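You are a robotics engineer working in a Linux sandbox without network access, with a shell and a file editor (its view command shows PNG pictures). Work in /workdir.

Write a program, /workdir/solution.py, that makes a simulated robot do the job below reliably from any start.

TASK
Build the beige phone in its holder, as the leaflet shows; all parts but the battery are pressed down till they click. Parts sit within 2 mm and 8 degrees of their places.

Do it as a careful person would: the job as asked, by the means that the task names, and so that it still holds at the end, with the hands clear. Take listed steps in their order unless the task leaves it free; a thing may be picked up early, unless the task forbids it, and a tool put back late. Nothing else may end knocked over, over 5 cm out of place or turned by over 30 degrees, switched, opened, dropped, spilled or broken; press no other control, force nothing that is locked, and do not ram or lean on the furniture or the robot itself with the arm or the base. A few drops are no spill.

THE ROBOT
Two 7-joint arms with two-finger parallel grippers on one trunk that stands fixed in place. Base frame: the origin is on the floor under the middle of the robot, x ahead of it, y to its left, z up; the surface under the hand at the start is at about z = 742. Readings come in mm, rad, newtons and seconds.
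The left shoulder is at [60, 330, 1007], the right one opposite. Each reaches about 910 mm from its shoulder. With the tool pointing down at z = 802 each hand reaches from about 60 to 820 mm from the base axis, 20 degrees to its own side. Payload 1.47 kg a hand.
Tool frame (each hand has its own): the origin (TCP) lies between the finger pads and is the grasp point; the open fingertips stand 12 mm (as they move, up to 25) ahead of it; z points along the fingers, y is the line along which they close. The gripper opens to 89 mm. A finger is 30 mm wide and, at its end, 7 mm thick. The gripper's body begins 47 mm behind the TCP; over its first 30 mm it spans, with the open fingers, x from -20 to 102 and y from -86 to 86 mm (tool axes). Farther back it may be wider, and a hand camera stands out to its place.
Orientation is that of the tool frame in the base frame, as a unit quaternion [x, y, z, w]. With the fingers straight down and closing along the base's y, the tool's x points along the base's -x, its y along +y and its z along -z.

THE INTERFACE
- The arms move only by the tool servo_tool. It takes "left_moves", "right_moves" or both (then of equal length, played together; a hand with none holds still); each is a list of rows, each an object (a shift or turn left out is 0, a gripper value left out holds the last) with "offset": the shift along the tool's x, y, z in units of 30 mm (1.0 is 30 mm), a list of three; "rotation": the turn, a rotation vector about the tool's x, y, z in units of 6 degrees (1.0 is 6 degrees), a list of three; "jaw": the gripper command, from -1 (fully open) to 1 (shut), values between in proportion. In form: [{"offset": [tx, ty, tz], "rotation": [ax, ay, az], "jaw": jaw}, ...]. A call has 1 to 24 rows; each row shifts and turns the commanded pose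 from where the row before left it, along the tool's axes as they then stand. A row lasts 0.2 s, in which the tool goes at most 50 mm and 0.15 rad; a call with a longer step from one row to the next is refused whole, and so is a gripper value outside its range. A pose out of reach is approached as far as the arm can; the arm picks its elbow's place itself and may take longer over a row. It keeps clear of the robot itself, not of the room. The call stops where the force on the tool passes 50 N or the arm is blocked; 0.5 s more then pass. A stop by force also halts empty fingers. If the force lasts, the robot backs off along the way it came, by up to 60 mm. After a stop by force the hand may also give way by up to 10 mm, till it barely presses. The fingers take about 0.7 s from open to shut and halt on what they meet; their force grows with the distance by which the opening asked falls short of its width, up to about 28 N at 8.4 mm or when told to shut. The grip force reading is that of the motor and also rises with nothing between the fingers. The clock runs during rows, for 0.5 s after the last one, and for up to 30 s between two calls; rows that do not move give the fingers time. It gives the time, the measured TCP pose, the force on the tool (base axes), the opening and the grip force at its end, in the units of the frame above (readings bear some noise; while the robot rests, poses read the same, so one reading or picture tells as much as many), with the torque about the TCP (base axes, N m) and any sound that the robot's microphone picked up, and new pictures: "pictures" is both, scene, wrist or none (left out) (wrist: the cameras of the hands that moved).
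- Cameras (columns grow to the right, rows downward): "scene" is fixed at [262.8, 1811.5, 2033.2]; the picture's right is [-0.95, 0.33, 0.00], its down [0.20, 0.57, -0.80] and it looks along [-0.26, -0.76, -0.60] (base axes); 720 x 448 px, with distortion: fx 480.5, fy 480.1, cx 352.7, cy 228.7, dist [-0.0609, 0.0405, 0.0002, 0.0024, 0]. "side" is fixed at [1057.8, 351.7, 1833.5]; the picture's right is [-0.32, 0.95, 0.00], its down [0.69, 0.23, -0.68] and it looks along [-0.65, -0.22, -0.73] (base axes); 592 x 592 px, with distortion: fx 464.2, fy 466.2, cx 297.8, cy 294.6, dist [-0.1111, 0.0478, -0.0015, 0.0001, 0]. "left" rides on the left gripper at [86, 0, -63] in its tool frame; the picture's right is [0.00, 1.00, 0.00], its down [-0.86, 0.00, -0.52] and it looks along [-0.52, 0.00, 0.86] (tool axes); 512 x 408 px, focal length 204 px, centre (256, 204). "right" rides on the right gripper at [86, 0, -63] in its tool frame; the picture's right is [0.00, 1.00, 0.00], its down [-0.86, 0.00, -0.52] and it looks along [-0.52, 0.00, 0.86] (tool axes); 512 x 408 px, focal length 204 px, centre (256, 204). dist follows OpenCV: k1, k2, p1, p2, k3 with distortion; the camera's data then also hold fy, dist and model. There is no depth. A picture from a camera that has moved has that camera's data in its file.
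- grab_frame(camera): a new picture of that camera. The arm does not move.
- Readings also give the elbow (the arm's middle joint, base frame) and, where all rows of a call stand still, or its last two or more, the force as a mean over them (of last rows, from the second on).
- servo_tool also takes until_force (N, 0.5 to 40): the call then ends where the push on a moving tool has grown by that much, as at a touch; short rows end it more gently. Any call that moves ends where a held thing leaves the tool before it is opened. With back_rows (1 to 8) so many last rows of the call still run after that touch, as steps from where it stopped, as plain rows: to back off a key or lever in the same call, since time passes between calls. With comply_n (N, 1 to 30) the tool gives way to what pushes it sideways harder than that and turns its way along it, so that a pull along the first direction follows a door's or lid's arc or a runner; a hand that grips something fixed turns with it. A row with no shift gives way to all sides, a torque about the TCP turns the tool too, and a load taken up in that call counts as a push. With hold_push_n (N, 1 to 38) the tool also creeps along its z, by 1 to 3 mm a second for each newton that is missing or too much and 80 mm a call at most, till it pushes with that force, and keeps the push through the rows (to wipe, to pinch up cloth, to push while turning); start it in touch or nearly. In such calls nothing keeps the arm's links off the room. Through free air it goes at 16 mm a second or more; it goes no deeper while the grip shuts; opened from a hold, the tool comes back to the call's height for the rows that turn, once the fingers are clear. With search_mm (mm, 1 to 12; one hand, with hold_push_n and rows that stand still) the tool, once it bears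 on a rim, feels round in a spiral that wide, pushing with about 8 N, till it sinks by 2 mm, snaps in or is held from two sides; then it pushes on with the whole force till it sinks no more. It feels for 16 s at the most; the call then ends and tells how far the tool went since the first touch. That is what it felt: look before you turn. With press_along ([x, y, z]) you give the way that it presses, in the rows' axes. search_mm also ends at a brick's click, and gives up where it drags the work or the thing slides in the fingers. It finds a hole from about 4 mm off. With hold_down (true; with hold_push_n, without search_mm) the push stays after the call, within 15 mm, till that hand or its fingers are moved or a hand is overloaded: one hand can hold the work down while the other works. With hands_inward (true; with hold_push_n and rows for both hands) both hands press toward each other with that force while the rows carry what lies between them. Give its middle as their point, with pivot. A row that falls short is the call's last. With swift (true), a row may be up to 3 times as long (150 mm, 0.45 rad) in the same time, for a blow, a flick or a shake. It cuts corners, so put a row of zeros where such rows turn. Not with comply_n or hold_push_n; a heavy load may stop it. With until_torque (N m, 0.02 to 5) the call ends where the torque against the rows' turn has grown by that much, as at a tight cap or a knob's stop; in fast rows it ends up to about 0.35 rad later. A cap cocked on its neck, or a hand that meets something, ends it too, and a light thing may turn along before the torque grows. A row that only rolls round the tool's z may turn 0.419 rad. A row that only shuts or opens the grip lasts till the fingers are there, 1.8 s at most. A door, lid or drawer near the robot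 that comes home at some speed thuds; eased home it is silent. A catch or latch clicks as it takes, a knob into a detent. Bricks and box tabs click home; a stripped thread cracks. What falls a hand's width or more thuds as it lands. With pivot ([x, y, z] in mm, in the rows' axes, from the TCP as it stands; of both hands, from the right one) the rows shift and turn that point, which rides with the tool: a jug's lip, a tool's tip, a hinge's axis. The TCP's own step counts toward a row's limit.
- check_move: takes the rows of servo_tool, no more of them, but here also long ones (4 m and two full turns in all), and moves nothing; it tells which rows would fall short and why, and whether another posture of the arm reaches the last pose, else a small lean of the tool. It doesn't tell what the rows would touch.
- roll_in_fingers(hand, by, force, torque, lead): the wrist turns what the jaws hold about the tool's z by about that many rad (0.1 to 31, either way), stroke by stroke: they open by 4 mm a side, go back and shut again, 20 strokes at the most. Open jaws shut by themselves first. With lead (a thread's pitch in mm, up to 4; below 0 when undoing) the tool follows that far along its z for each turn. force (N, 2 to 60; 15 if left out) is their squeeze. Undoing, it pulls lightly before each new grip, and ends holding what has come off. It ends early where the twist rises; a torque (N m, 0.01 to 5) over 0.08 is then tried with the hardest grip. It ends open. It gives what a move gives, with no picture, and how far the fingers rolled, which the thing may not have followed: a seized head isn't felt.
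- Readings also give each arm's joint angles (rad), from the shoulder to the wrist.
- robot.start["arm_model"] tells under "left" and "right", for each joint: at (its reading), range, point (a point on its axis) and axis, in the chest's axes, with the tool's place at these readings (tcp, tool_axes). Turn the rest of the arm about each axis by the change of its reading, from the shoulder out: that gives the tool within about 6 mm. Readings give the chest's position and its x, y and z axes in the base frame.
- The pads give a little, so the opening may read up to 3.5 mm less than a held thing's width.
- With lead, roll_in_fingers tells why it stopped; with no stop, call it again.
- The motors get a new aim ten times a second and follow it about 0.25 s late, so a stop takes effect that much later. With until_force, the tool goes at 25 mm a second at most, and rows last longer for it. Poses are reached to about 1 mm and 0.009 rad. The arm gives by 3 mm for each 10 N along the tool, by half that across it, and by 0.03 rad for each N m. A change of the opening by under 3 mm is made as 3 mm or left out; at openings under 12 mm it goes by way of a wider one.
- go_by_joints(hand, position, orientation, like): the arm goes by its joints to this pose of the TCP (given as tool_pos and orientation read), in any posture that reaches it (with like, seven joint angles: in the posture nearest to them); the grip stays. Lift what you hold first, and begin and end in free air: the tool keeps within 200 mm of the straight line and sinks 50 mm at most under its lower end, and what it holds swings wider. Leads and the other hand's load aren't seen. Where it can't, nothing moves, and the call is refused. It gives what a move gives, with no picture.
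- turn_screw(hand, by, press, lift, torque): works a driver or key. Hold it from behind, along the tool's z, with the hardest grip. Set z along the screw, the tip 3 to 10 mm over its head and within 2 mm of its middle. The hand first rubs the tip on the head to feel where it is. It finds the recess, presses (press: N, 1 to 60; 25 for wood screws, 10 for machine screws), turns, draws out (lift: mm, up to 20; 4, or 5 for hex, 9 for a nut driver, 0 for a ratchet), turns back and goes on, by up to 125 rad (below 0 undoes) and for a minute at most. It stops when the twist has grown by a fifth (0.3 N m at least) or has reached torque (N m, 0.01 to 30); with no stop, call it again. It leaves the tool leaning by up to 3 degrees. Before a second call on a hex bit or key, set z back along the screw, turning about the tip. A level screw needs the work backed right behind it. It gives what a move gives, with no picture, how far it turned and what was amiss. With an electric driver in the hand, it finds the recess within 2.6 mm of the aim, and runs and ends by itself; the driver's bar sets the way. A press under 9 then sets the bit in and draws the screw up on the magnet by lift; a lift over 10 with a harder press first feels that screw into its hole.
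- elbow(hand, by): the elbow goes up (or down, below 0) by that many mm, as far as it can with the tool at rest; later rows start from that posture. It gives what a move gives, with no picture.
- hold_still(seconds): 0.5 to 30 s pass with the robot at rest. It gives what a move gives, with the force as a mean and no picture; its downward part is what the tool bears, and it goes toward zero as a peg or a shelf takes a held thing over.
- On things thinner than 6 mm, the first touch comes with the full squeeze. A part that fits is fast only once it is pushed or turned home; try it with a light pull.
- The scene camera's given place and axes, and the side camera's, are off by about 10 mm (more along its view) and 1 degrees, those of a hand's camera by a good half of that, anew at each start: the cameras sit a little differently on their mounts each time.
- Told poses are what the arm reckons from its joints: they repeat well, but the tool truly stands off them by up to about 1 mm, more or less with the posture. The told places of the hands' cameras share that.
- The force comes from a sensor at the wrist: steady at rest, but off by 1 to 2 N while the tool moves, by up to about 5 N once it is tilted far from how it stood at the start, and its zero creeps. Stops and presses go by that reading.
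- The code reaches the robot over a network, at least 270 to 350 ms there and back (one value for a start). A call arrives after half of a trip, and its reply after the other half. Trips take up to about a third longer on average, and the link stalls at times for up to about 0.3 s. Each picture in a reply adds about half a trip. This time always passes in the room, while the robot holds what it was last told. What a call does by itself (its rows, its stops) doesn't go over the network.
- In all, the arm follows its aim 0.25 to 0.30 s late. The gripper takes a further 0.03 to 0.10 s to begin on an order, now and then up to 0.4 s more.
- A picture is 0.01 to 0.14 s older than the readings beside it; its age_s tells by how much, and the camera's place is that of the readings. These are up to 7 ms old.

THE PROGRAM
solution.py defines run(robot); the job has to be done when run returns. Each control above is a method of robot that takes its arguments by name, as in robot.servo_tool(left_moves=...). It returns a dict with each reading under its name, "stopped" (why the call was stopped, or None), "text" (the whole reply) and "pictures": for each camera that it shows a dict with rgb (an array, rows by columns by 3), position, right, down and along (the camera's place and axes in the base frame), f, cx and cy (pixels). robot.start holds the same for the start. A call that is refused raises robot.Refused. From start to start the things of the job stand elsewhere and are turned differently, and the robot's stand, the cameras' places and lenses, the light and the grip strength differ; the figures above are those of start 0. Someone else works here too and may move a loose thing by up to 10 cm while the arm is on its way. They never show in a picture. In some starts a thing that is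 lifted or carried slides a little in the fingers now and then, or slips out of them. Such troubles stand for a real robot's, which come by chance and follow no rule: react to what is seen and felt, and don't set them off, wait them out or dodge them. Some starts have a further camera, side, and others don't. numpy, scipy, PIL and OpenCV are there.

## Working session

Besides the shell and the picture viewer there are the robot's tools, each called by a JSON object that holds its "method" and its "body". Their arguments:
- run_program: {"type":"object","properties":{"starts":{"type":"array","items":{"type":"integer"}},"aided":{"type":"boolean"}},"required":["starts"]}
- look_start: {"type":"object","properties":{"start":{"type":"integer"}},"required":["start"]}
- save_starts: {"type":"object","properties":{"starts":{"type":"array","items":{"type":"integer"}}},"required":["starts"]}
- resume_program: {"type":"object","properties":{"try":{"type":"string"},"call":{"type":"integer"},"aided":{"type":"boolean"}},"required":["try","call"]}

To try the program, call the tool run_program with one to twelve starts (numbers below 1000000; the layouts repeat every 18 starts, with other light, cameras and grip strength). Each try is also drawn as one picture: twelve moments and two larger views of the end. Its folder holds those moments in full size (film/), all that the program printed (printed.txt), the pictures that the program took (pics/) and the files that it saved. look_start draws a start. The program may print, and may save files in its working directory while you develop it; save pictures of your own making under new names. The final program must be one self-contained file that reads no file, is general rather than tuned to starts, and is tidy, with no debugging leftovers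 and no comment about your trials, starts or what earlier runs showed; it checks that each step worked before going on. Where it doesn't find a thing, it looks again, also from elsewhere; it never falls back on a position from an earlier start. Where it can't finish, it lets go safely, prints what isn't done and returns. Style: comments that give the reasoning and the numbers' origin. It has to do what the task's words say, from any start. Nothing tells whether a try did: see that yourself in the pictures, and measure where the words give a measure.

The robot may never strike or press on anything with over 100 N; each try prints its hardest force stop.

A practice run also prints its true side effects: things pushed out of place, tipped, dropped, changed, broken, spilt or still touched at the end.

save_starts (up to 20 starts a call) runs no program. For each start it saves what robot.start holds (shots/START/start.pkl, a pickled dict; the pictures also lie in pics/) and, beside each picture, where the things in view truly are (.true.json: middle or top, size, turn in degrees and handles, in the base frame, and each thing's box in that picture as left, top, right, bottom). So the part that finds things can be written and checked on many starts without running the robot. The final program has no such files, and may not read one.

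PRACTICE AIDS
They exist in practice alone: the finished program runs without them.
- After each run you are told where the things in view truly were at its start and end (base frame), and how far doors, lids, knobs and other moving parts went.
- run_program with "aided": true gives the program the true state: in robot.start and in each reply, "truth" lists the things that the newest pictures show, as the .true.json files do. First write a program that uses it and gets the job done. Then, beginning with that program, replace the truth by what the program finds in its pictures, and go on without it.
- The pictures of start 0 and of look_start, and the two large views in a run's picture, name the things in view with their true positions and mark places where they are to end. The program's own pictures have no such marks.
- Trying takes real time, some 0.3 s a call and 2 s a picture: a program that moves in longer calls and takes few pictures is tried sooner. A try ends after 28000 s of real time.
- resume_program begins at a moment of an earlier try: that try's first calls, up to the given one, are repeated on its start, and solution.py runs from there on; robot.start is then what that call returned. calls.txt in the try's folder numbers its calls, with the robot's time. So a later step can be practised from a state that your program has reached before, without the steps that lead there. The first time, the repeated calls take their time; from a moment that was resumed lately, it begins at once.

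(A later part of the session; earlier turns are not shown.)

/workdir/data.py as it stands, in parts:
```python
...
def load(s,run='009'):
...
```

View /workdir/v/a.png

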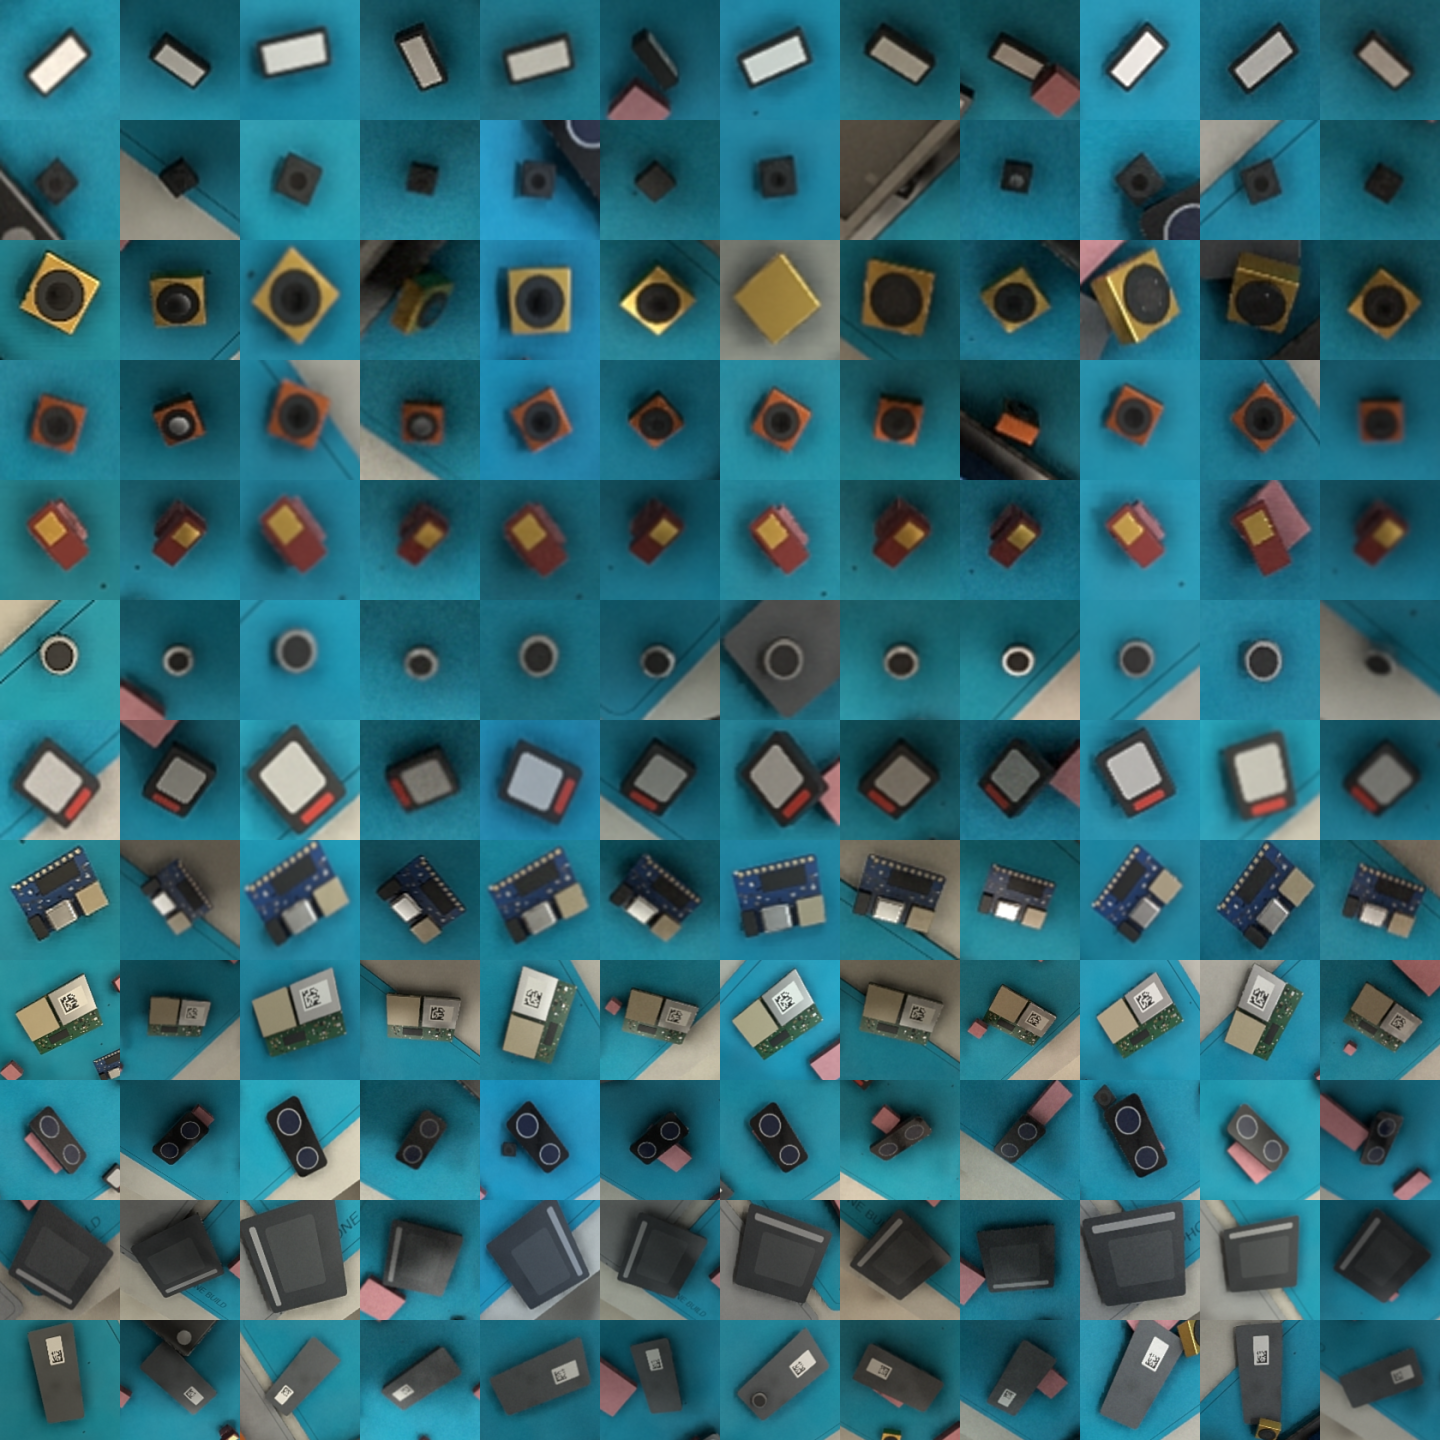

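```bash
cd /workdir && ls && cat src/a_geom.py src/b_arm.py
```

```text
data.py
exp_survey.py
explib.py
pics
runs
shots
show_truth.py
solution.py
src
start0
t1.py
v
import itertools

import cv2
import numpy as np
from scipy.optimize import least_squares
from scipy.spatial.transform import Rotation

# ---------------------------------------------------------------------------------------------
# Geometry. Lengths are mm and angles degrees. A pose is a 4 x 4 matrix into the base frame.
# ---------------------------------------------------------------------------------------------
UP = np.array([0.0, 0.0, 1.0])


def turn(axes, *angles):
    """The rotation by these angles about these (moving) axes."""
    return Rotation.from_euler(axes.upper(), angles if len(axes) > 1 else angles[0], degrees=True).as_matrix()


def pose(rotation=None, position=(0, 0, 0)):
    matrix = np.eye(4)
    matrix[:3, :3] = np.eye(3) if rotation is None else rotation
    matrix[:3, 3] = position
    return matrix


def carry(matrix, points):
    """Points of a pose's own frame in the frame that the pose is given in."""
    return np.asarray(points, float) @ matrix[:3, :3].T + matrix[:3, 3]


def inverse(matrix):
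    return pose(matrix[:3, :3].T, -matrix[:3, :3].T @ matrix[:3, 3])


def shifted(matrix, by):
    return pose(matrix[:3, :3], matrix[:3, 3] + by)


def wrap(angle, period=360.0):
    return (angle + period / 2) % period - period / 2


def bearing(vector):
    return np.degrees(np.arctan2(vector[1], vector[0]))


def towards(angle):
    return np.array([np.cos(np.radians(angle)), np.sin(np.radians(angle)), 0.0])


def angle_between(a, b):
    """The angle of the rotation from one pose to another."""
    return np.degrees(Rotation.from_matrix(a[:3, :3].T @ b[:3, :3]).magnitude())


def tilt_of(matrix):
    return np.degrees(np.arccos(np.clip(matrix[2, 2], -1, 1)))


def tool_turn(heading, lean=0.0, roll=0.0):
    """Fingers down, the camera's side of the hand toward `heading`. A positive lean raises that side."""
    return turn('zyx', heading, -lean, 180 + roll)


def tool_angles(matrix):
    heading, pitch, roll = Rotation.from_matrix(matrix[:3, :3]).as_euler('ZYX', degrees=True)
    return np.array([heading, -pitch, wrap(roll - 180)])


# The hand, from the robot's description.
CAMERA_MOUNT = pose(np.array([[0, 1, 0], [-0.8558, 0, -0.5173], [-0.5173, 0, 0.8558]]).T, (86, 0, -63))
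FULL_OPENING = 88.8
FINGER_HALF_WIDTH = 15.0
FINGER_THICKNESS = 7.0


def tip_depth(opening):
    """How far the fingertips stand ahead of the TCP. They swing on a 55 mm link: 12 mm open, 25 at most."""
    return np.sqrt(55.0 ** 2 - (35.5 - (FULL_OPENING - opening) / 2) ** 2) - 29.8


class Shot:
    """A picture of a hand's camera and the pose that the tool had."""

    def __init__(self, arm, picture, opening):
        self.arm, self.opening = arm, opening
        self.rgb = np.asarray(picture['rgb'])[..., :3]
        self.focal = picture['f']
        self.centre = np.array([picture['cx'], picture['cy']]) - 0.5
        axes = Rotation.from_matrix(np.array([picture['right'], picture['down'], picture['along']]).T)
        # The camera's told place has more digits than the tool's readings, so the tool's pose comes from it.
        self.tool = pose(axes.as_matrix(), picture['position']) @ inverse(CAMERA_MOUNT)

    @property
    def camera(self):
        return self.tool @ self.arm.mount

    def pixels(self, points, camera=None):
        camera = self.camera if camera is None else camera
        local = (points - camera[:3, 3]) @ camera[:3, :3]
        return self.centre + self.focal * local[..., :2] / np.maximum(local[..., 2:], 1.0)

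    def on_level(self, pixels, level, camera=None):
        """Where the rays of these pixels meet a level plane."""
        camera = self.camera if camera is None else camera
        local = (np.asarray(pixels, float) - self.centre) / self.focal
        rays = np.concatenate([local, np.ones_like(local[..., :1])], -1) @ camera[:3, :3].T
        return camera[:3, 3] + rays * (level - camera[2, 3]) / np.minimum(rays[..., 2:], -1e-3)

    def clear_view(self, margin):
        """A map that is 1 where the hand hides nothing; `margin` is added to the fingers all round."""
        clear = np.ones(self.rgb.shape[:2], np.uint8)
        tip, inner = tip_depth(self.opening), self.opening / 2 - margin
        half = FINGER_HALF_WIDTH + margin
        # From the tip to the palm: (distance behind the tip, how far the finger and its links stand out).
        outline = [(-margin, FINGER_THICKNESS), (20, FINGER_THICKNESS + 2), (22, 16), (40, 20), (45, 40), (75, 45)]
        for side, ends in itertools.product((-1, 1), zip(outline, outline[1:])):
            corners = [(x, side * y, tip - back) for back, out in ends
                       for x in (-half, half) for y in (inner, inner + out + 2 * margin)]
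            hull = cv2.convexHull(self.pixels(np.array(corners), self.arm.mount).astype(np.float32))
            cv2.fillConvexPoly(clear, np.round(hull * 16).astype(np.int32), 0, shift=4)
        palm = self.pixels(np.array([0.0, 0.0, -15.0]), self.arm.mount)
        clear[int(palm[1]):] = 0
        clear[[0, -1]] = clear[:, [0, -1]] = 0
        return clear


def sample(image, pixels):
    """The image's values at these pixels, interpolated; 0 outside."""
    flat = pixels.reshape(-1, pixels.shape[-2], 2).astype(np.float32)
    values = cv2.remap(image, flat, None, cv2.INTER_LINEAR, borderMode=cv2.BORDER_CONSTANT)
    return values.reshape(pixels.shape[:-1] + image.shape[2:])


def level_grid(centre, half, step, level):
    """A square grid of points on a level plane; rows run along y and columns along x."""
    ticks = np.arange(-half, half + step / 2, step)
    x, y = np.meshgrid(centre[0] + ticks, centre[1] + ticks)
    return np.stack([x, y, np.full_like(x, level)], -1)


# ---------------------------------------------------------------------------------------------
# One arm
# ---------------------------------------------------------------------------------------------
WRIST_BEHIND_TCP = 247.0  # from the arm model: the sixth joint lies this far behind the TCP
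WRIST_OFFSET = 76.0       # and this far off the tool's axis
STRETCH = 636.0           # shoulder to sixth joint is 649 mm when straight; the rest keeps the elbow bent
WRIST_TURN = 175.0        # the seventh joint's range, either way
ROWS_PER_CALL = 24
ROW_SHIFT, ROW_TURN = 30.0, 6.0  # the rows' units
TRAVEL_STEP = 40.0        # a row may go 50 mm and 8.6 degrees
TURN_STEP = 7.5


class Trouble(Exception):
    """A step did not go as it should."""


class Arm:
    """Moves one hand and keeps its latest readings."""

    def __init__(self, robot, side):
        self.robot, self.side = robot, side
        model = robot.start['arm_model'][side]
        chest = pose(np.array(robot.start['chest axes']).T, robot.start['chest position'])
        self.shoulder = carry(chest, model['point'][0])
        self.wrist_sense = -np.sign(np.dot(model['axis'][6], np.array(model['tool_axes'])[2]))
        self.mount = CAMERA_MOUNT.copy()  # the camera's pose in the tool; calibration corrects it
        self.phone = None                 # the phone frame's pose as this arm's joints and camera reckon it
        self.reading_error = np.zeros(3)
        self.heard = ''
        self.note(robot.start)
        self.shot = self.shot_from(robot.start)

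    def note(self, reply):
        side = self.side
        self.reply = reply
        self.tool = pose(Rotation.from_quat(reply[side + '_orientation']).as_matrix(),
                         reply[side + '_tool_pos'] + self.reading_error)
        self.opening = reply[side + '_gripper_width']
        self.force = np.array(reply[side + '_force'], float)
        self.joints = reply[side + '_joint angles']
        return reply

    def shot_from(self, reply):
        self.shot = Shot(self, reply['pictures'][self.side], self.opening)
        self.reading_error = self.shot.tool[:3, 3] - reply[self.side + '_tool_pos']
        self.tool = self.shot.tool
        return self.shot

    def servo(self, rows, **options):
        return self.note(self.robot.servo_tool(**{self.side + '_moves': rows}, **options))

    def look(self):
        """A picture at rest; pictures lag the readings, so the arm stands still first."""
        return self.shot_from(self.servo([{}], pictures='wrist'))

    def spare_reach(self, tool):
        """By how much the arm could stretch further at this pose."""
        axis = tool[:3, 2]
        flange = tool[:3, 3] - WRIST_BEHIND_TCP * axis - self.shoulder
        along = flange @ axis
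        return STRETCH - np.hypot(np.linalg.norm(flange - along * axis) - WRIST_OFFSET, along)

    def outward(self, point):
        return bearing(np.asarray(point) - self.shoulder)

    def twist(self, tool):
        """Roughly the seventh joint's angle: 0 with the camera's side away from the shoulder."""
        return wrap(tool_angles(tool)[0] - self.outward(tool[:3, 3]))

    def rows_through(self, waypoints):
        """Rows along straight lines through (pose, mm per row) pairs, turning the way that the wrist can."""
        rows, here = [], self.tool
        wrist = self.wrist_sense * np.degrees(self.joints[6])
        for goal, step in waypoints:
            start, change = tool_angles(here), wrap(tool_angles(goal) - tool_angles(here))
            twisted = wrist + wrap(self.twist(goal) - self.twist(here))
            if abs(change[0]) > 20:
                twisted = wrap(twisted)
            change[0] = twisted - wrist + wrap(self.outward(goal[:3, 3]) - self.outward(here[:3, 3]))
            wrist = twisted
            way = goal[:3, 3] - here[:3, 3]
            count = max(1, int(np.ceil(max(np.linalg.norm(way) / step, np.abs(change).sum() / TURN_STEP))))
            for i in range(1, count + 1):
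                there = pose(tool_turn(*(start + change * i / count)), here[:3, 3] + way / count)
                move = inverse(here) @ there
                rows.append({'offset': (move[:3, 3] / ROW_SHIFT).tolist(),
                             'rotation': (Rotation.from_matrix(move[:3, :3]).as_rotvec(degrees=True)
                                          / ROW_TURN).tolist()})
                here = there
        return rows

    def follow(self, waypoints, opening=None, **options):
        """Goes through the waypoints. Returns why it stopped early, or None."""
        rows = self.rows_through(waypoints)
        if opening is not None:
            rows[0]['jaw'] = float(np.clip(1 - 2 * opening / FULL_OPENING, -1, 1))
        for first in range(0, len(rows), ROWS_PER_CALL):
            stopped = self.servo(rows[first:first + ROWS_PER_CALL], **options)['stopped']
            if stopped:
                return stopped
        return None

    def is_at(self, goal, within):
        return np.linalg.norm(self.tool[:3, 3] - goal[:3, 3]) < within and angle_between(self.tool, goal) < within

    def travel(self, goal, level, opening=None, step=TRAVEL_STEP):
        """Goes up till the whole hand is above `level`, across, and down to the goal."""
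        def lifted(tool):
            return shifted(tool, UP * max(0.0, level - hand_outline(tool, self.opening)[:, 2].min()))

        for _ in range(3):
            way = [(lifted(self.tool), step), (lifted(goal), step), (goal, step)]
            self.follow(way, opening)
            if not self.is_at(goal, 2.5) and self.is_at(goal, 15.0):
                self.follow([(goal, step / 4)])
            if self.is_at(goal, 2.5):
                return
            print('MISS', self.side, self.reply['stopped'], self.tool[:3, 3] - goal[:3, 3], angle_between(self.tool, goal), self.joints)
            self.change_posture(shifted(lifted(goal), 60 * UP), shifted(lifted(self.tool), 60 * UP))
        raise Trouble(f'the {self.side} arm does not reach {np.round(goal[:3, 3])}')

    def change_posture(self, goal, start):
        """For a goal that the joints cannot reach along a straight line. The hand may sink 50 mm on the way."""
        self.follow([(start, TRAVEL_STEP)])
        try:
            self.note(self.robot.go_by_joints(hand=self.side, position=(goal[:3, 3] - self.reading_error).tolist(),
                                              orientation=Rotation.from_matrix(goal[:3, :3]).as_quat().tolist()))
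        except self.robot.Refused as refusal:
            raise Trouble(f'the {self.side} arm has no posture for {np.round(goal[:3, 3])}') from refusal


def hand_outline(tool, opening):
    """The hand's outermost corners: fingertips, palm, camera and wrist."""
    tip, finger = tip_depth(opening), opening / 2 + FINGER_THICKNESS
    corners = [(x, y, tip) for x in (-FINGER_HALF_WIDTH, FINGER_HALF_WIDTH) for y in (-finger, finger)]
    corners += [(x, y, -47) for x in (-20, 20) for y in (-86, 86)]
    corners += [(x, y, z) for x, z in ((102, -47), (115, -77)) for y in (-30, 30)]
    corners += [(x, y, z) for x in (-45, 45) for y in (-60, 60) for z in (-77, -150)]
    return carry(tool, corners)
```

```bash
cd /workdir && cat src/c_frame.py exp_survey.py data.py show_truth.py; nproc; free -g; python3 -c "import numpy, scipy, cv2, PIL, sys; print(sys.version, numpy.__version__, scipy.__version__, cv2.__version__)"; which gcc cc g++ clang; pip list 2>/dev/null
```

```text
# ---------------------------------------------------------------------------------------------
# The phone's frame in its holder. Its own axes: x to the right and y to the cameras' end as the
# leaflet draws it, origin in the middle of the rim's top. Sizes are measured on the kit.
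# ---------------------------------------------------------------------------------------------
TABLE = 742.0           # the task's figure; calibration refines it
RIM_ABOVE_MAT = 25.0
POCKET_PLAY = 0.6       # a pocket is this much wider than its part
POCKETS = {             # the middle of each pocket and the size of its part
    'new main board': (9.0, 46.0, 44, 31), 'port board': (1.5, -63.0, 24, 18),
    'earpiece': (14.5, 69.5, 16, 8), 'front camera': (-5.5, 69.5, 8, 8),
    'main camera': (-24.0, 65.0, 14, 14), 'wide camera': (-24.0, 44.5, 11, 11),
    'headphone socket': (-17.0, -65.0, 7, 14), 'vibration motor': (-27.5, -59.5, 9, 9),
    'speaker box': (23.2, -61.5, 14, 17), 'new battery': (-0.5, -11.0, 58, 76)}


def pocket_edges(names):
    """Points on the pockets' upper edges, and at each the direction to the brighter rim."""
    points, normals = [], []
    for name in names:
        middle, half = np.array(POCKETS[name][:2]), (np.array(POCKETS[name][2:]) + POCKET_PLAY) / 2
        for normal in np.array([(1, 0), (-1, 0), (0, 1), (0, -1)]):
            along = normal[::-1]
            length = abs(along @ half) - 1.5
            for offset in np.linspace(-length, length, int(length) + 1):
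                points.append([*(middle + normal * half + along * offset), 0])
                normals.append([*normal, 0])
    return np.array(points), np.array(normals, float)


def find_edges(shot, frame, points, normals, reach):
    """Looks across each edge, `reach` mm either way, for the steepest rise in brightness.

    Returns which edges were in view, which were found, and their pixels."""
    step, span = 0.1, 8
    offsets = np.arange(-reach - step * span / 2, reach + step * span / 2 + 0.01, step)
    pixels = shot.pixels(carry(frame, points[:, None] + normals[:, None] * offsets[:, None]))
    grey = cv2.cvtColor(shot.rgb, cv2.COLOR_RGB2GRAY).astype(np.float32)
    profile = np.log(np.maximum(cv2.remap(grey, pixels.astype(np.float32), None, cv2.INTER_CUBIC), 0) + 10)
    rise = profile[:, span:] - profile[:, :-span]
    best = rise.argmax(1)
    in_view = sample(shot.clear_view(3.0), pixels).min(1) > 0
    found = in_view & (rise.max(1) > 0.05) & (best > 0) & (best < rise.shape[1] - 1)
    return in_view, found, pixels[np.arange(len(points)), best + span // 2]


def edge_misses(shot, camera, frame, points, normals, pixels):
    """How far, on the frame's plane, the found edges lie off the drawn ones."""
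    return ((carry(inverse(frame), shot.on_level(pixels, frame[2, 3], camera)) - points) * normals).sum(1)


def fit_frame(arm, shots, matches):
    """Fits the camera's mount and the frame's pose to the pockets' edges in these shots.

    Starts from each shot's match, sets both on the arm, and returns the share of edges that agree to 0.5 mm."""
    points, normals = pocket_edges(POCKETS)

    def unpack(values):
        return CAMERA_MOUNT @ pose(turn('xyz', *values[3:6]), values[:3]), pose(turn('z', values[9]), values[6:9])

    def misses(values):
        mount, frame = unpack(values)
        return np.concatenate([edge_misses(shot, shot.tool @ mount, frame, points[found], normals[found], pixels[found])
                               for shot, (_, found, pixels) in zip(shots, edges)])

    def residuals(values):
        # Weak pulls toward the told mount and table height settle what these shots leave open.
        return np.r_[misses(values), values[:3] / 10, values[3:6], (values[8] - TABLE - RIM_ABOVE_MAT) / 2]

    every = np.ones(len(points), bool)
    edges = [(every, every, shot.pixels(carry(frame, scale * points))) for shot, (_, frame, scale) in zip(shots, matches)]
    values = np.r_[np.zeros(6), matches[0][1][:3, 3], bearing(matches[0][1][:3, 0])]
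    for reach in (2.5, 1.5, 1.0, 1.0):
        values = least_squares(residuals, values, loss='soft_l1', f_scale=reach / 5).x
        arm.mount, arm.phone = unpack(values)
        edges = [find_edges(shot, arm.phone, points, normals, reach) for shot in shots]
    print('cal', arm.side, np.round(values, 2), np.median(np.abs(misses(values))))
    return (np.abs(misses(values)) < 0.5).sum() / max(sum(in_view.sum() for in_view, _, _ in edges), 100)


def is_mat_blue(rgb):
    red, green, blue = np.moveaxis(rgb.astype(np.float32), -1, 0)
    return (red < 0.62 * green) & (green > 0.68 * blue) & (blue > 0.9 * green) & (blue > 45)


def find_mat(shots):
    """The middle of the largest blue patch at table height in front of the robot, or None."""
    grid = level_grid((600, 0), 600, 5.0, TABLE)
    blue = np.zeros(grid.shape[:2], np.uint8)
    for shot in shots:
        blue |= sample(is_mat_blue(shot.rgb).astype(np.uint8), shot.pixels(grid))
    count, labels, stats, _ = cv2.connectedComponentsWithStats(blue)
    if count < 2 or stats[1:, cv2.CC_STAT_AREA].max() < 800:  # an eighth of the mat
        return None
    patch = grid[labels == 1 + stats[1:, cv2.CC_STAT_AREA].argmax()]
    return np.array([*cv2.minAreaRect(patch[:, :2].astype(np.float32))[0], TABLE])


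def match_frame(shot, near, half, turns, scales=(0.94, 1.0, 1.06)):
    """Slides a drawing of the frame over the shot, seen from above. Returns the best (score, pose, scale)."""
    step = 1.0
    grid = level_grid(near, half + 110, step, TABLE + RIM_ABOVE_MAT)
    pixels = shot.pixels(grid)
    # The least of the three colours: high on the grey frame, low on the black holder and the blue mat.
    view = sample(shot.rgb.min(2).astype(np.float32) * shot.clear_view(0.0), pixels)
    drawing = np.zeros((441, 441), np.float32)
    for (x, y, width, length), shade in [((0, 0, 71, 154), 1.0)] + [(pocket, 0.6) for pocket in POCKETS.values()]:
        drawing[round(220 + 2 * y - length):round(221 + 2 * y + length),
                round(220 + 2 * x - width):round(221 + 2 * x + width)] = shade
    drawing = cv2.GaussianBlur(drawing, (0, 0), 1.5)

    def detail(image):
        return image - 0.8 * cv2.GaussianBlur(image, (0, 0), 6)

    grain = np.indices(view.shape).sum(0) % 2  # keeps the correlation defined where nothing is in view
    view, best = detail(view + grain.astype(np.float32)), (-1.0, None, 1.0)
    for angle, scale in itertools.product(turns, scales):
        warp = cv2.getRotationMatrix2D((220, 220), -angle, scale / 2)
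        warp[:, 2] -= 110
        scores = cv2.matchTemplate(view, detail(cv2.warpAffine(drawing, warp, (221, 221))), cv2.TM_CCOEFF_NORMED)
        row, column = np.unravel_index(scores.argmax(), scores.shape)
        if scores[row, column] > best[0]:
            best = (scores[row, column], pose(turn('z', angle), grid[row + 110, column + 110]), scale)
    return best


import pickle, time
NAMES=list(POCKETS)+['flex cable','upper cover','lower cover','back shell','camera window']
def view_pose(arm, point, height, heading, own=0, floor=45):
    """A pose with the camera `height` above the point, leaning out as far as the reach asks."""
    out = towards(arm.outward(point))
    for back, lean in [(0, lean) for lean in range(0, 31, 3)] + [(back, 30) for back in range(10, 400, 10)]:
        rotation = Rotation.from_rotvec(np.cross(out, UP) * lean, degrees=True).as_matrix() @ tool_turn(heading, own)
        tool = pose(rotation, point + height * UP - back * out - rotation @ CAMERA_MOUNT[:3, 3])
        tool = shifted(tool, UP * max(0, TABLE + floor - hand_outline(tool, FULL_OPENING)[:, 2].min()))
        if arm.spare_reach(tool) > 0:
            break
    return tool
def park(arm):
    side = np.sign(arm.shoulder[1])
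    arm.travel(pose(tool_turn(10 * side), arm.shoulder + (270, 70 * side, 30)), TABLE + 150, FULL_OPENING)
def run(robot):
    import contextlib
    with open('out.txt','w') as f, contextlib.redirect_stdout(f): run2(robot)
def run2(robot):
    np.set_printoptions(precision=2,suppress=True,linewidth=200)
    arms=[Arm(robot,h) for h in ('left','right')]; log=[]; T={t['name']:t for t in robot.start['truth']}
    def keep(a,tag):
        s=a.look(); log.append(dict(tag=tag,side=a.side,pic=a.reply['pictures'][a.side],opening=a.opening,truth=a.reply.get('truth'),joints=a.joints)); T.update({t['name']:t for t in a.reply['truth']}); return s
    m=find_mat([a.shot for a in arms])
    frame=max([match_frame(a.shot,m,120,range(-180,180,4),(1,)) for a in arms],key=lambda b:b[0])[1]
    park(arms[1]); cal={}
    for a in arms:
        shots=[];ms=[];yaw=bearing(frame[:3,0]);c=frame[:3,3]
        for tw,ahead,aside,lean in ((-120,45,40,0),(-50,10,-30,25),(0,45,50,0),(0,45,-50,0),(60,10,30,25),(120,45,-40,0)):
            hd=a.outward(c)+tw*np.sign(a.shoulder[1])
            a.travel(view_pose(a,c+ahead*towards(hd)+aside*towards(hd+90),110,hd,lean),TABLE+60)
            shots.append(keep(a,'cal')); ms.append(match_frame(shots[-1],c,30,yaw+np.arange(-6,7,1.5),(.88,.92,.96,1,1.04,1.08,1.12)))
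        q=fit_frame(a,shots,ms); print('q',round(q,2),np.array([b[0] for b in ms]))
        frame=a.phone; cal[a.side]=(a.mount,a.phone)
        hd=bearing(frame[:3,1])
        xs=(-190,-20) if a.side=='left' else (20,170)
        for i,x in enumerate(xs[::-1] if a.side=='left' else xs):
            for y in (-150,-55,40,130)[::1 if i==0 else -1]:
                if x==20: continue
                a.travel(view_pose(a,carry(frame,(x,y,-25)),140,hd),TABLE+60); keep(a,'survey')
        for n,t in list(T.items()):
            p=np.array([*t['centre'][:2],TABLE]); 
            if n not in NAMES or (np.linalg.norm(p-arms[0].shoulder)<np.linalg.norm(p-arms[1].shoulder))!=(a.side=='left'): continue
            for dh,ahead in ((-40,15),(40,50)):
                p=np.array([*T[n]['centre'][:2],TABLE])
                a.travel(view_pose(a,p+ahead*towards(hd+dh),110,hd+dh,0,36),TABLE+36); keep(a,n)
        p=carry(frame,(0,-25,12)); t=pose(tool_turn(hd),p+25*UP)
        if a.spare_reach(t)>0:
            a.travel(t,TABLE+60,10); a.servo([{}]*2); keep(a,'closed')
            a.follow([(shifted(t,-20*UP),1)],until_force=2)
            print('floor',carry(inverse(frame),carry(a.tool,(0,0,tip_depth(a.opening)))),a.force,a.reading_error)
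        park(a); pickle.dump((log,cal),open('log.pkl','wb'))
    print('t',a.reply['time_s'])
    pickle.dump((log,cal),open('log.pkl','wb'))
import pickle,glob,re
for f in ('a_geom','b_arm','c_frame'): exec(open(f'/workdir/src/{f}.py').read())
np.set_printoptions(precision=2,suppress=True,linewidth=170)
class FakeArm: pass
def load(s,run='009'):
    log,cal=pickle.load(open(f'/workdir/runs/{run}_start{s}/log.pkl','rb'))
    arms={}
    for h,(m,p) in cal.items():
        a=arms[h]=FakeArm();a.mount=m;a.phone=p;a.side=h
    S=[];T={}
    for l in log:
        if l['side'] not in arms: continue
        sh=Shot(arms[l['side']],l['pic'],l['opening']);sh.tag=l['tag'];T={**T,**{t['name']:t for t in l['truth'] or []}};sh.truth=T;S.append(sh)
    return S,arms
STARTS=[0,1,2,3,4,5,6,7,9,12,14,15]
NAMES=list(POCKETS)+['flex cable','upper cover','lower cover','back shell','camera window']
import json,sys,glob
def truth(s):
    d={}
    for f in glob.glob(f'shots/{s}/pics/*.true.json'):
        for t in json.load(open(f))['things']:
            d[t['name']]=t
    return d
if __name__=='__main__':
  for s in sys.argv[1:]:
    print('--',s)
    for n,t in sorted(truth(s).items()):
        print(f"{n:20s}",t['centre'],t['size'],t['yaw'],t['tilt'],t['foot_top_z'],{k:v for k,v in t.items() if k not in('name','centre','size','yaw','tilt','foot_top_z','box')} or '')
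2
               total        used        free      shared  buff/cache   available
Mem:               3           0           3           0           0           3
Swap:              0           0           0
3.13.15 (main, Aug  5 2026, 12:25:43) [GCC 15.3.0] 2.3.5 1.16.1 4.12.0which: no gcc in (/usr/local/sbin:/usr/local/bin:/usr/sbin:/usr/bin:/sbin:/bin)
which: no cc in (/usr/local/sbin:/usr/local/bin:/usr/sbin:/usr/bin:/sbin:/bin)
which: no g++ in (/usr/local/sbin:/usr/local/bin:/usr/sbin:/usr/bin:/sbin:/bin)
which: no clang in (/usr/local/sbin:/usr/local/bin:/usr/sbin:/usr/bin:/sbin:/bin)
```

```bash
cd /workdir && python3 show_truth.py 0 12 && ls runs runs/005_start12 runs/005_start12/pics start0/pics
```

```text
-- 0
back shell           [674.0, 104.0, 751.0] [72.0, 156.0, 19.0] 45.0 0 [742.0, 761.0] 
camera window        [432.0, 107.0, 749.0] [19.0, 38.0, 3.0] -135.0 43 [742.0, 757.0] 
charger board        [689.0, 315.0, 757.0] [56.0, 30.0, 16.0] -135.0 0 [749.0, 765.0] 
contact frame        [753.0, 251.0, 748.0] [69.0, 47.0, 12.0] -135.0 0 [742.0, 754.0] 
earpiece             [425.0, 46.0, 745.0] [16.0, 8.0, 5.0] -134.0 0 [742.0, 747.0] 
flex cable           [530.0, 88.0, 745.0] [14.0, 101.0, 6.0] -138.0 0 [742.0, 748.0] 
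front camera         [428.0, 4.0, 745.0] [8.0, 8.0, 6.0] 138.0 0 [742.0, 747.0] 
headphone socket     [357.0, -11.0, 752.0] [7.0, 14.0, 5.0] -135.0 0 [749.0, 754.0] 
lower cover          [298.0, -83.0, 747.0] [52.0, 24.0, 6.0] -74.0 6 [741.0, 752.0] 
main camera          [497.0, -86.0, 746.0] [14.0, 14.0, 7.0] 157.0 0 [742.0, 749.0] 
new battery          [667.0, -7.0, 752.0] [58.0, 76.0, 6.0] -135.0 0 [749.0, 755.0] 
new main board       [420.0, -141.0, 744.0] [44.0, 31.0, 4.0] -147.0 0 [742.0, 746.0] 
port board           [379.0, -113.0, 744.0] [24.0, 18.0, 4.0] -146.0 0 [742.0, 746.0] 
speaker box          [390.0, 128.0, 745.0] [14.0, 17.0, 5.0] -124.0 0 [742.0, 747.0] 
upper cover          [545.0, 276.0, 745.0] [48.0, 45.0, 6.0] -28.0 3 [740.0, 749.0] 
wide camera          [374.0, 46.0, 745.0] [11.0, 11.0, 6.0] 168.0 0 [742.0, 748.0] 
-- 12
back shell           [601.0, 215.0, 751.0] [72.0, 156.0, 19.0] -90.0 0 [742.0, 761.0] 
camera window        [429.0, 41.0, 751.0] [19.0, 38.0, 3.0] -102.0 0 [749.0, 752.0] 
charger board        [465.0, 360.0, 757.0] [56.0, 30.0, 16.0] -90.0 0 [749.0, 765.0] 
earpiece             [586.0, -135.0, 745.0] [16.0, 8.0, 5.0] -83.0 0 [742.0, 747.0] 
flex cable           [522.0, 119.0, 747.0] [14.0, 101.0, 6.0] -118.0 5 [742.0, 753.0] 
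front camera         [454.0, 42.0, 745.0] [8.0, 8.0, 6.0] -90.0 0 [742.0, 747.0] 
headphone socket     [460.0, -105.0, 752.0] [7.0, 14.0, 5.0] -90.0 0 [749.0, 754.0] 
lower cover          [419.0, 140.0, 747.0] [52.0, 24.0, 6.0] -68.0 5 [742.0, 751.0] 
main camera          [417.0, 107.0, 749.0] [14.0, 14.0, 7.0] 75.0 42 [742.0, 756.0] 
new battery          [666.0, 119.0, 752.0] [58.0, 76.0, 6.0] -96.0 0 [749.0, 755.0] 
new main board       [599.0, -204.0, 749.0] [44.0, 31.0, 4.0] -97.0 19 [742.0, 756.0] 
port board           [636.0, -70.0, 744.0] [24.0, 18.0, 4.0] -80.0 0 [742.0, 746.0] 
speaker box          [418.0, -3.0, 745.0] [14.0, 17.0, 5.0] -102.0 0 [742.0, 747.0] 
upper cover          [401.0, 269.0, 745.0] [48.0, 45.0, 6.0] -121.0 0 [742.0, 748.0] 
vibration motor      [393.0, -76.0, 744.0] [9.0, 9.0, 5.0] -155.0 0 [742.0, 747.0] 
wide camera          [489.0, -71.0, 745.0] [11.0, 11.0, 6.0] -68.0 0 [742.0, 748.0] 
runs:
002_start12
003_start12
004_start12
005_start12
006_start12
007_start12
008_start0
008_start1
008_start2
008_start3
008_start5
008_start8
009_start0
009_start1
009_start12
009_start14
009_start15
009_start2
009_start3
009_start4
009_start5
009_start6
009_start7
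009_start9

runs/005_start12:
calls.txt
film
film.png
log.pkl
pics
printed.txt
solution.py

runs/005_start12/pics:
000_left.json
000_left.png
000_right.json
000_right.png
000_scene.json
000_scene.png
000_side.json
000_side.png
005_right.json
005_right.png
008_right.json
008_right.png
010_right.json
010_right.png
012_right.json
012_right.png
014_right.json
014_right.png
017_right.json
017_right.png
019_right.json
019_right.png
021_right.json
021_right.png
024_right.json
024_right.png
026_right.json
026_right.png
028_right.json
028_right.png
031_right.json
031_right.png
033_right.json
033_right.png
035_right.json
035_right.png
038_right.json
038_right.png
040_right.json
040_right.png
046_left.json
046_left.png
048_left.json
048_left.png
050_left.json
050_left.png
053_left.json
053_left.png
055_left.json
055_left.png
057_left.json
057_left.png
059_left.json
059_left.png
062_left.json
062_left.png
064_left.json
064_left.png
067_left.json
067_left.png
069_left.json
069_left.png
071_left.json
071_left.png
074_left.json
074_left.png
076_left.json
076_left.png
078_left.json
078_left.png
081_left.json
081_left.png

start0/pics:
000_left.json
000_left.png
000_right.json
000_right.png
000_scene.json
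000_scene.png
000_side.json
000_side.png
```

View /workdir/start0/pics/000_side.png

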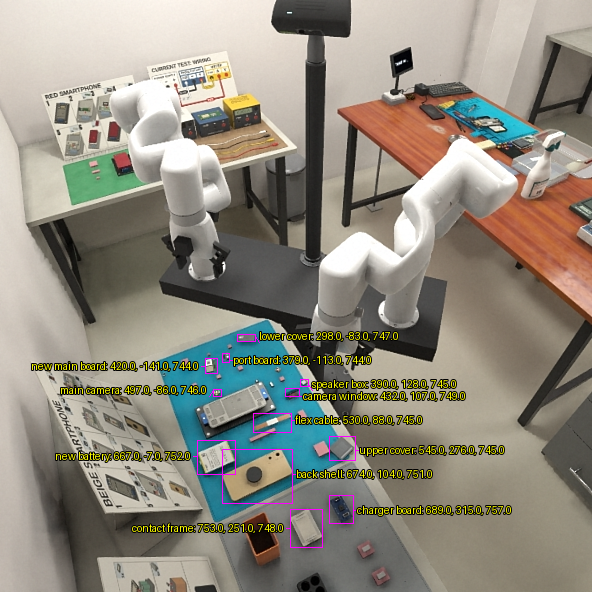

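```bash
cd /workdir && ls -lt v | head -40; cat runs/005_start12/solution.py | tail -50
```

```text
total 5008
-rw-r--r-- 1 agent agent 2593368 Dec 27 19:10 a.png
-rw-r--r-- 1 agent agent     617 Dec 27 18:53 cal12.pkl
-rw-r--r-- 1 agent agent 2524417 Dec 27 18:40 b.png
def down(yaw):
    "fingers down; yaw (deg) = heading of the tool's -x (where the camera leans to look)"
    return Rot.from_euler('z',yaw,degrees=True).as_matrix()@np.diag([-1.,1,-1])
class X:
    def __init__(s,robot):
        s.r=robot; s.last=robot.start; s.log=[]
    def pose(s,h):
        return np.array(s.last[h+'_tool_pos'],float),Rot.from_quat(s.last[h+'_orientation']).as_matrix()
    def rows(s,p0,R0,p1,R1,step=40,rstep=0.13):
        rv=Rot.from_matrix(R0.T@R1).as_rotvec()
        n=max(1,int(np.ceil(max(np.linalg.norm(p1-p0)/step,np.linalg.norm(rv)/rstep))))
        out=[];R=R0
        for i in range(n):
            out.append({'offset':(R.T@(p1-p0)/n/30).tolist(),'rotation':(np.degrees(rv)/n/6).tolist()})
            R=R@Rot.from_rotvec(rv/n).as_matrix()
        return out
    def call(s,h,rows,**k):
        r=s.r.servo_tool(**{h+'_moves':rows},**k); s.last=r
        return r
    def go(s,h,p,R=None,jaw=None,step=40,**k):
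        p0,R0=s.pose(h); R=R0 if R is None else R
        rows=s.rows(p0,R0,np.array(p,float),R,step)
        if jaw is not None: rows[0]['jaw']=jaw
        while len(rows)>24:
            s.call(h,rows[:24]); rows=rows[24:]
        r=s.call(h,rows,**k)
        p1,R1=s.pose(h)
        print('go',h,np.array(p),'err',p1-p,np.degrees(Rot.from_matrix(R1@R.T).as_rotvec()),r['stopped'],'t',r['time_s'])
        return r
    def shot(s,h,tag=''):
        r=s.r.grab_frame(camera=h)
        s.log.append(dict(tag=tag,hand=h,pic=r['pictures'][h],pose=s.pose(h),reply={k:v for k,v in r.items() if k!='pictures'}))
        return r
    def save(s):
        pickle.dump(s.log,open('log.pkl','wb'))
def run(robot):
    x=X(robot)
    x.go('left',[400,450,1020])
    Z=Rot.from_euler('z',-4.9,degrees=True).as_matrix()
    c=np.array([777.5,9.4,748.4])
    up=Z@[0.5,0,0.866]; n=Z@[-0.866,0,0.5]; side=Z@[0,1,0]
    R=Z@Rot.from_euler('y',-78,degrees=True).as_matrix()@down(0)
    for h,ys,home in (('right',(-150,-50),[500,-400,1050]),('left',(150,50),[400,450,1020])):
        x.go(h,[650,ys[0],1000],R)
        for i,y in enumerate(ys):
            for s in (240,215,190,165,140,115,90,65)[::1 if i%2==0 else -1]:
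                cam=c+up*s+side*y+n*62
                x.go(h,cam-R@[86,0,-63],R); x.shot(h,f'{s} {y}')
        x.go(h,home,down(0))
    x.save()
```

```bash
cd /workdir && cat > t2.py <<'E'
import pickle,numpy as np,cv2
log=pickle.load(open('runs/005_start12/log.pkl','rb'))
print([(l['hand'],l['tag']) for l in log])
ims=[l['pic']['rgb'] for l in log]
W=np.vstack([np.hstack([cv2.resize(ims[r*8+c],(256,204),interpolation=cv2.INTER_AREA) for c in range(8)]) for r in range(4)])
cv2.imwrite('v/a.png',W[...,::-1])
E
python3 t2.py
```

```text
[('right', '240 -150'), ('right', '215 -150'), ('right', '190 -150'), ('right', '165 -150'), ('right', '140 -150'), ('right', '115 -150'), ('right', '90 -150'), ('right', '65 -150'), ('right', '65 -50'), ('right', '90 -50'), ('right', '115 -50'), ('right', '140 -50'), ('right', '165 -50'), ('right', '190 -50'), ('right', '215 -50'), ('right', '240 -50'), ('left', '240 150'), ('left', '215 150'), ('left', '190 150'), ('left', '165 150'), ('left', '140 150'), ('left', '115 150'), ('left', '90 150'), ('left', '65 150'), ('left', '65 50'), ('left', '90 50'), ('left', '115 50'), ('left', '140 50'), ('left', '165 50'), ('left', '190 50'), ('left', '215 50'), ('left', '240 50')]
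```

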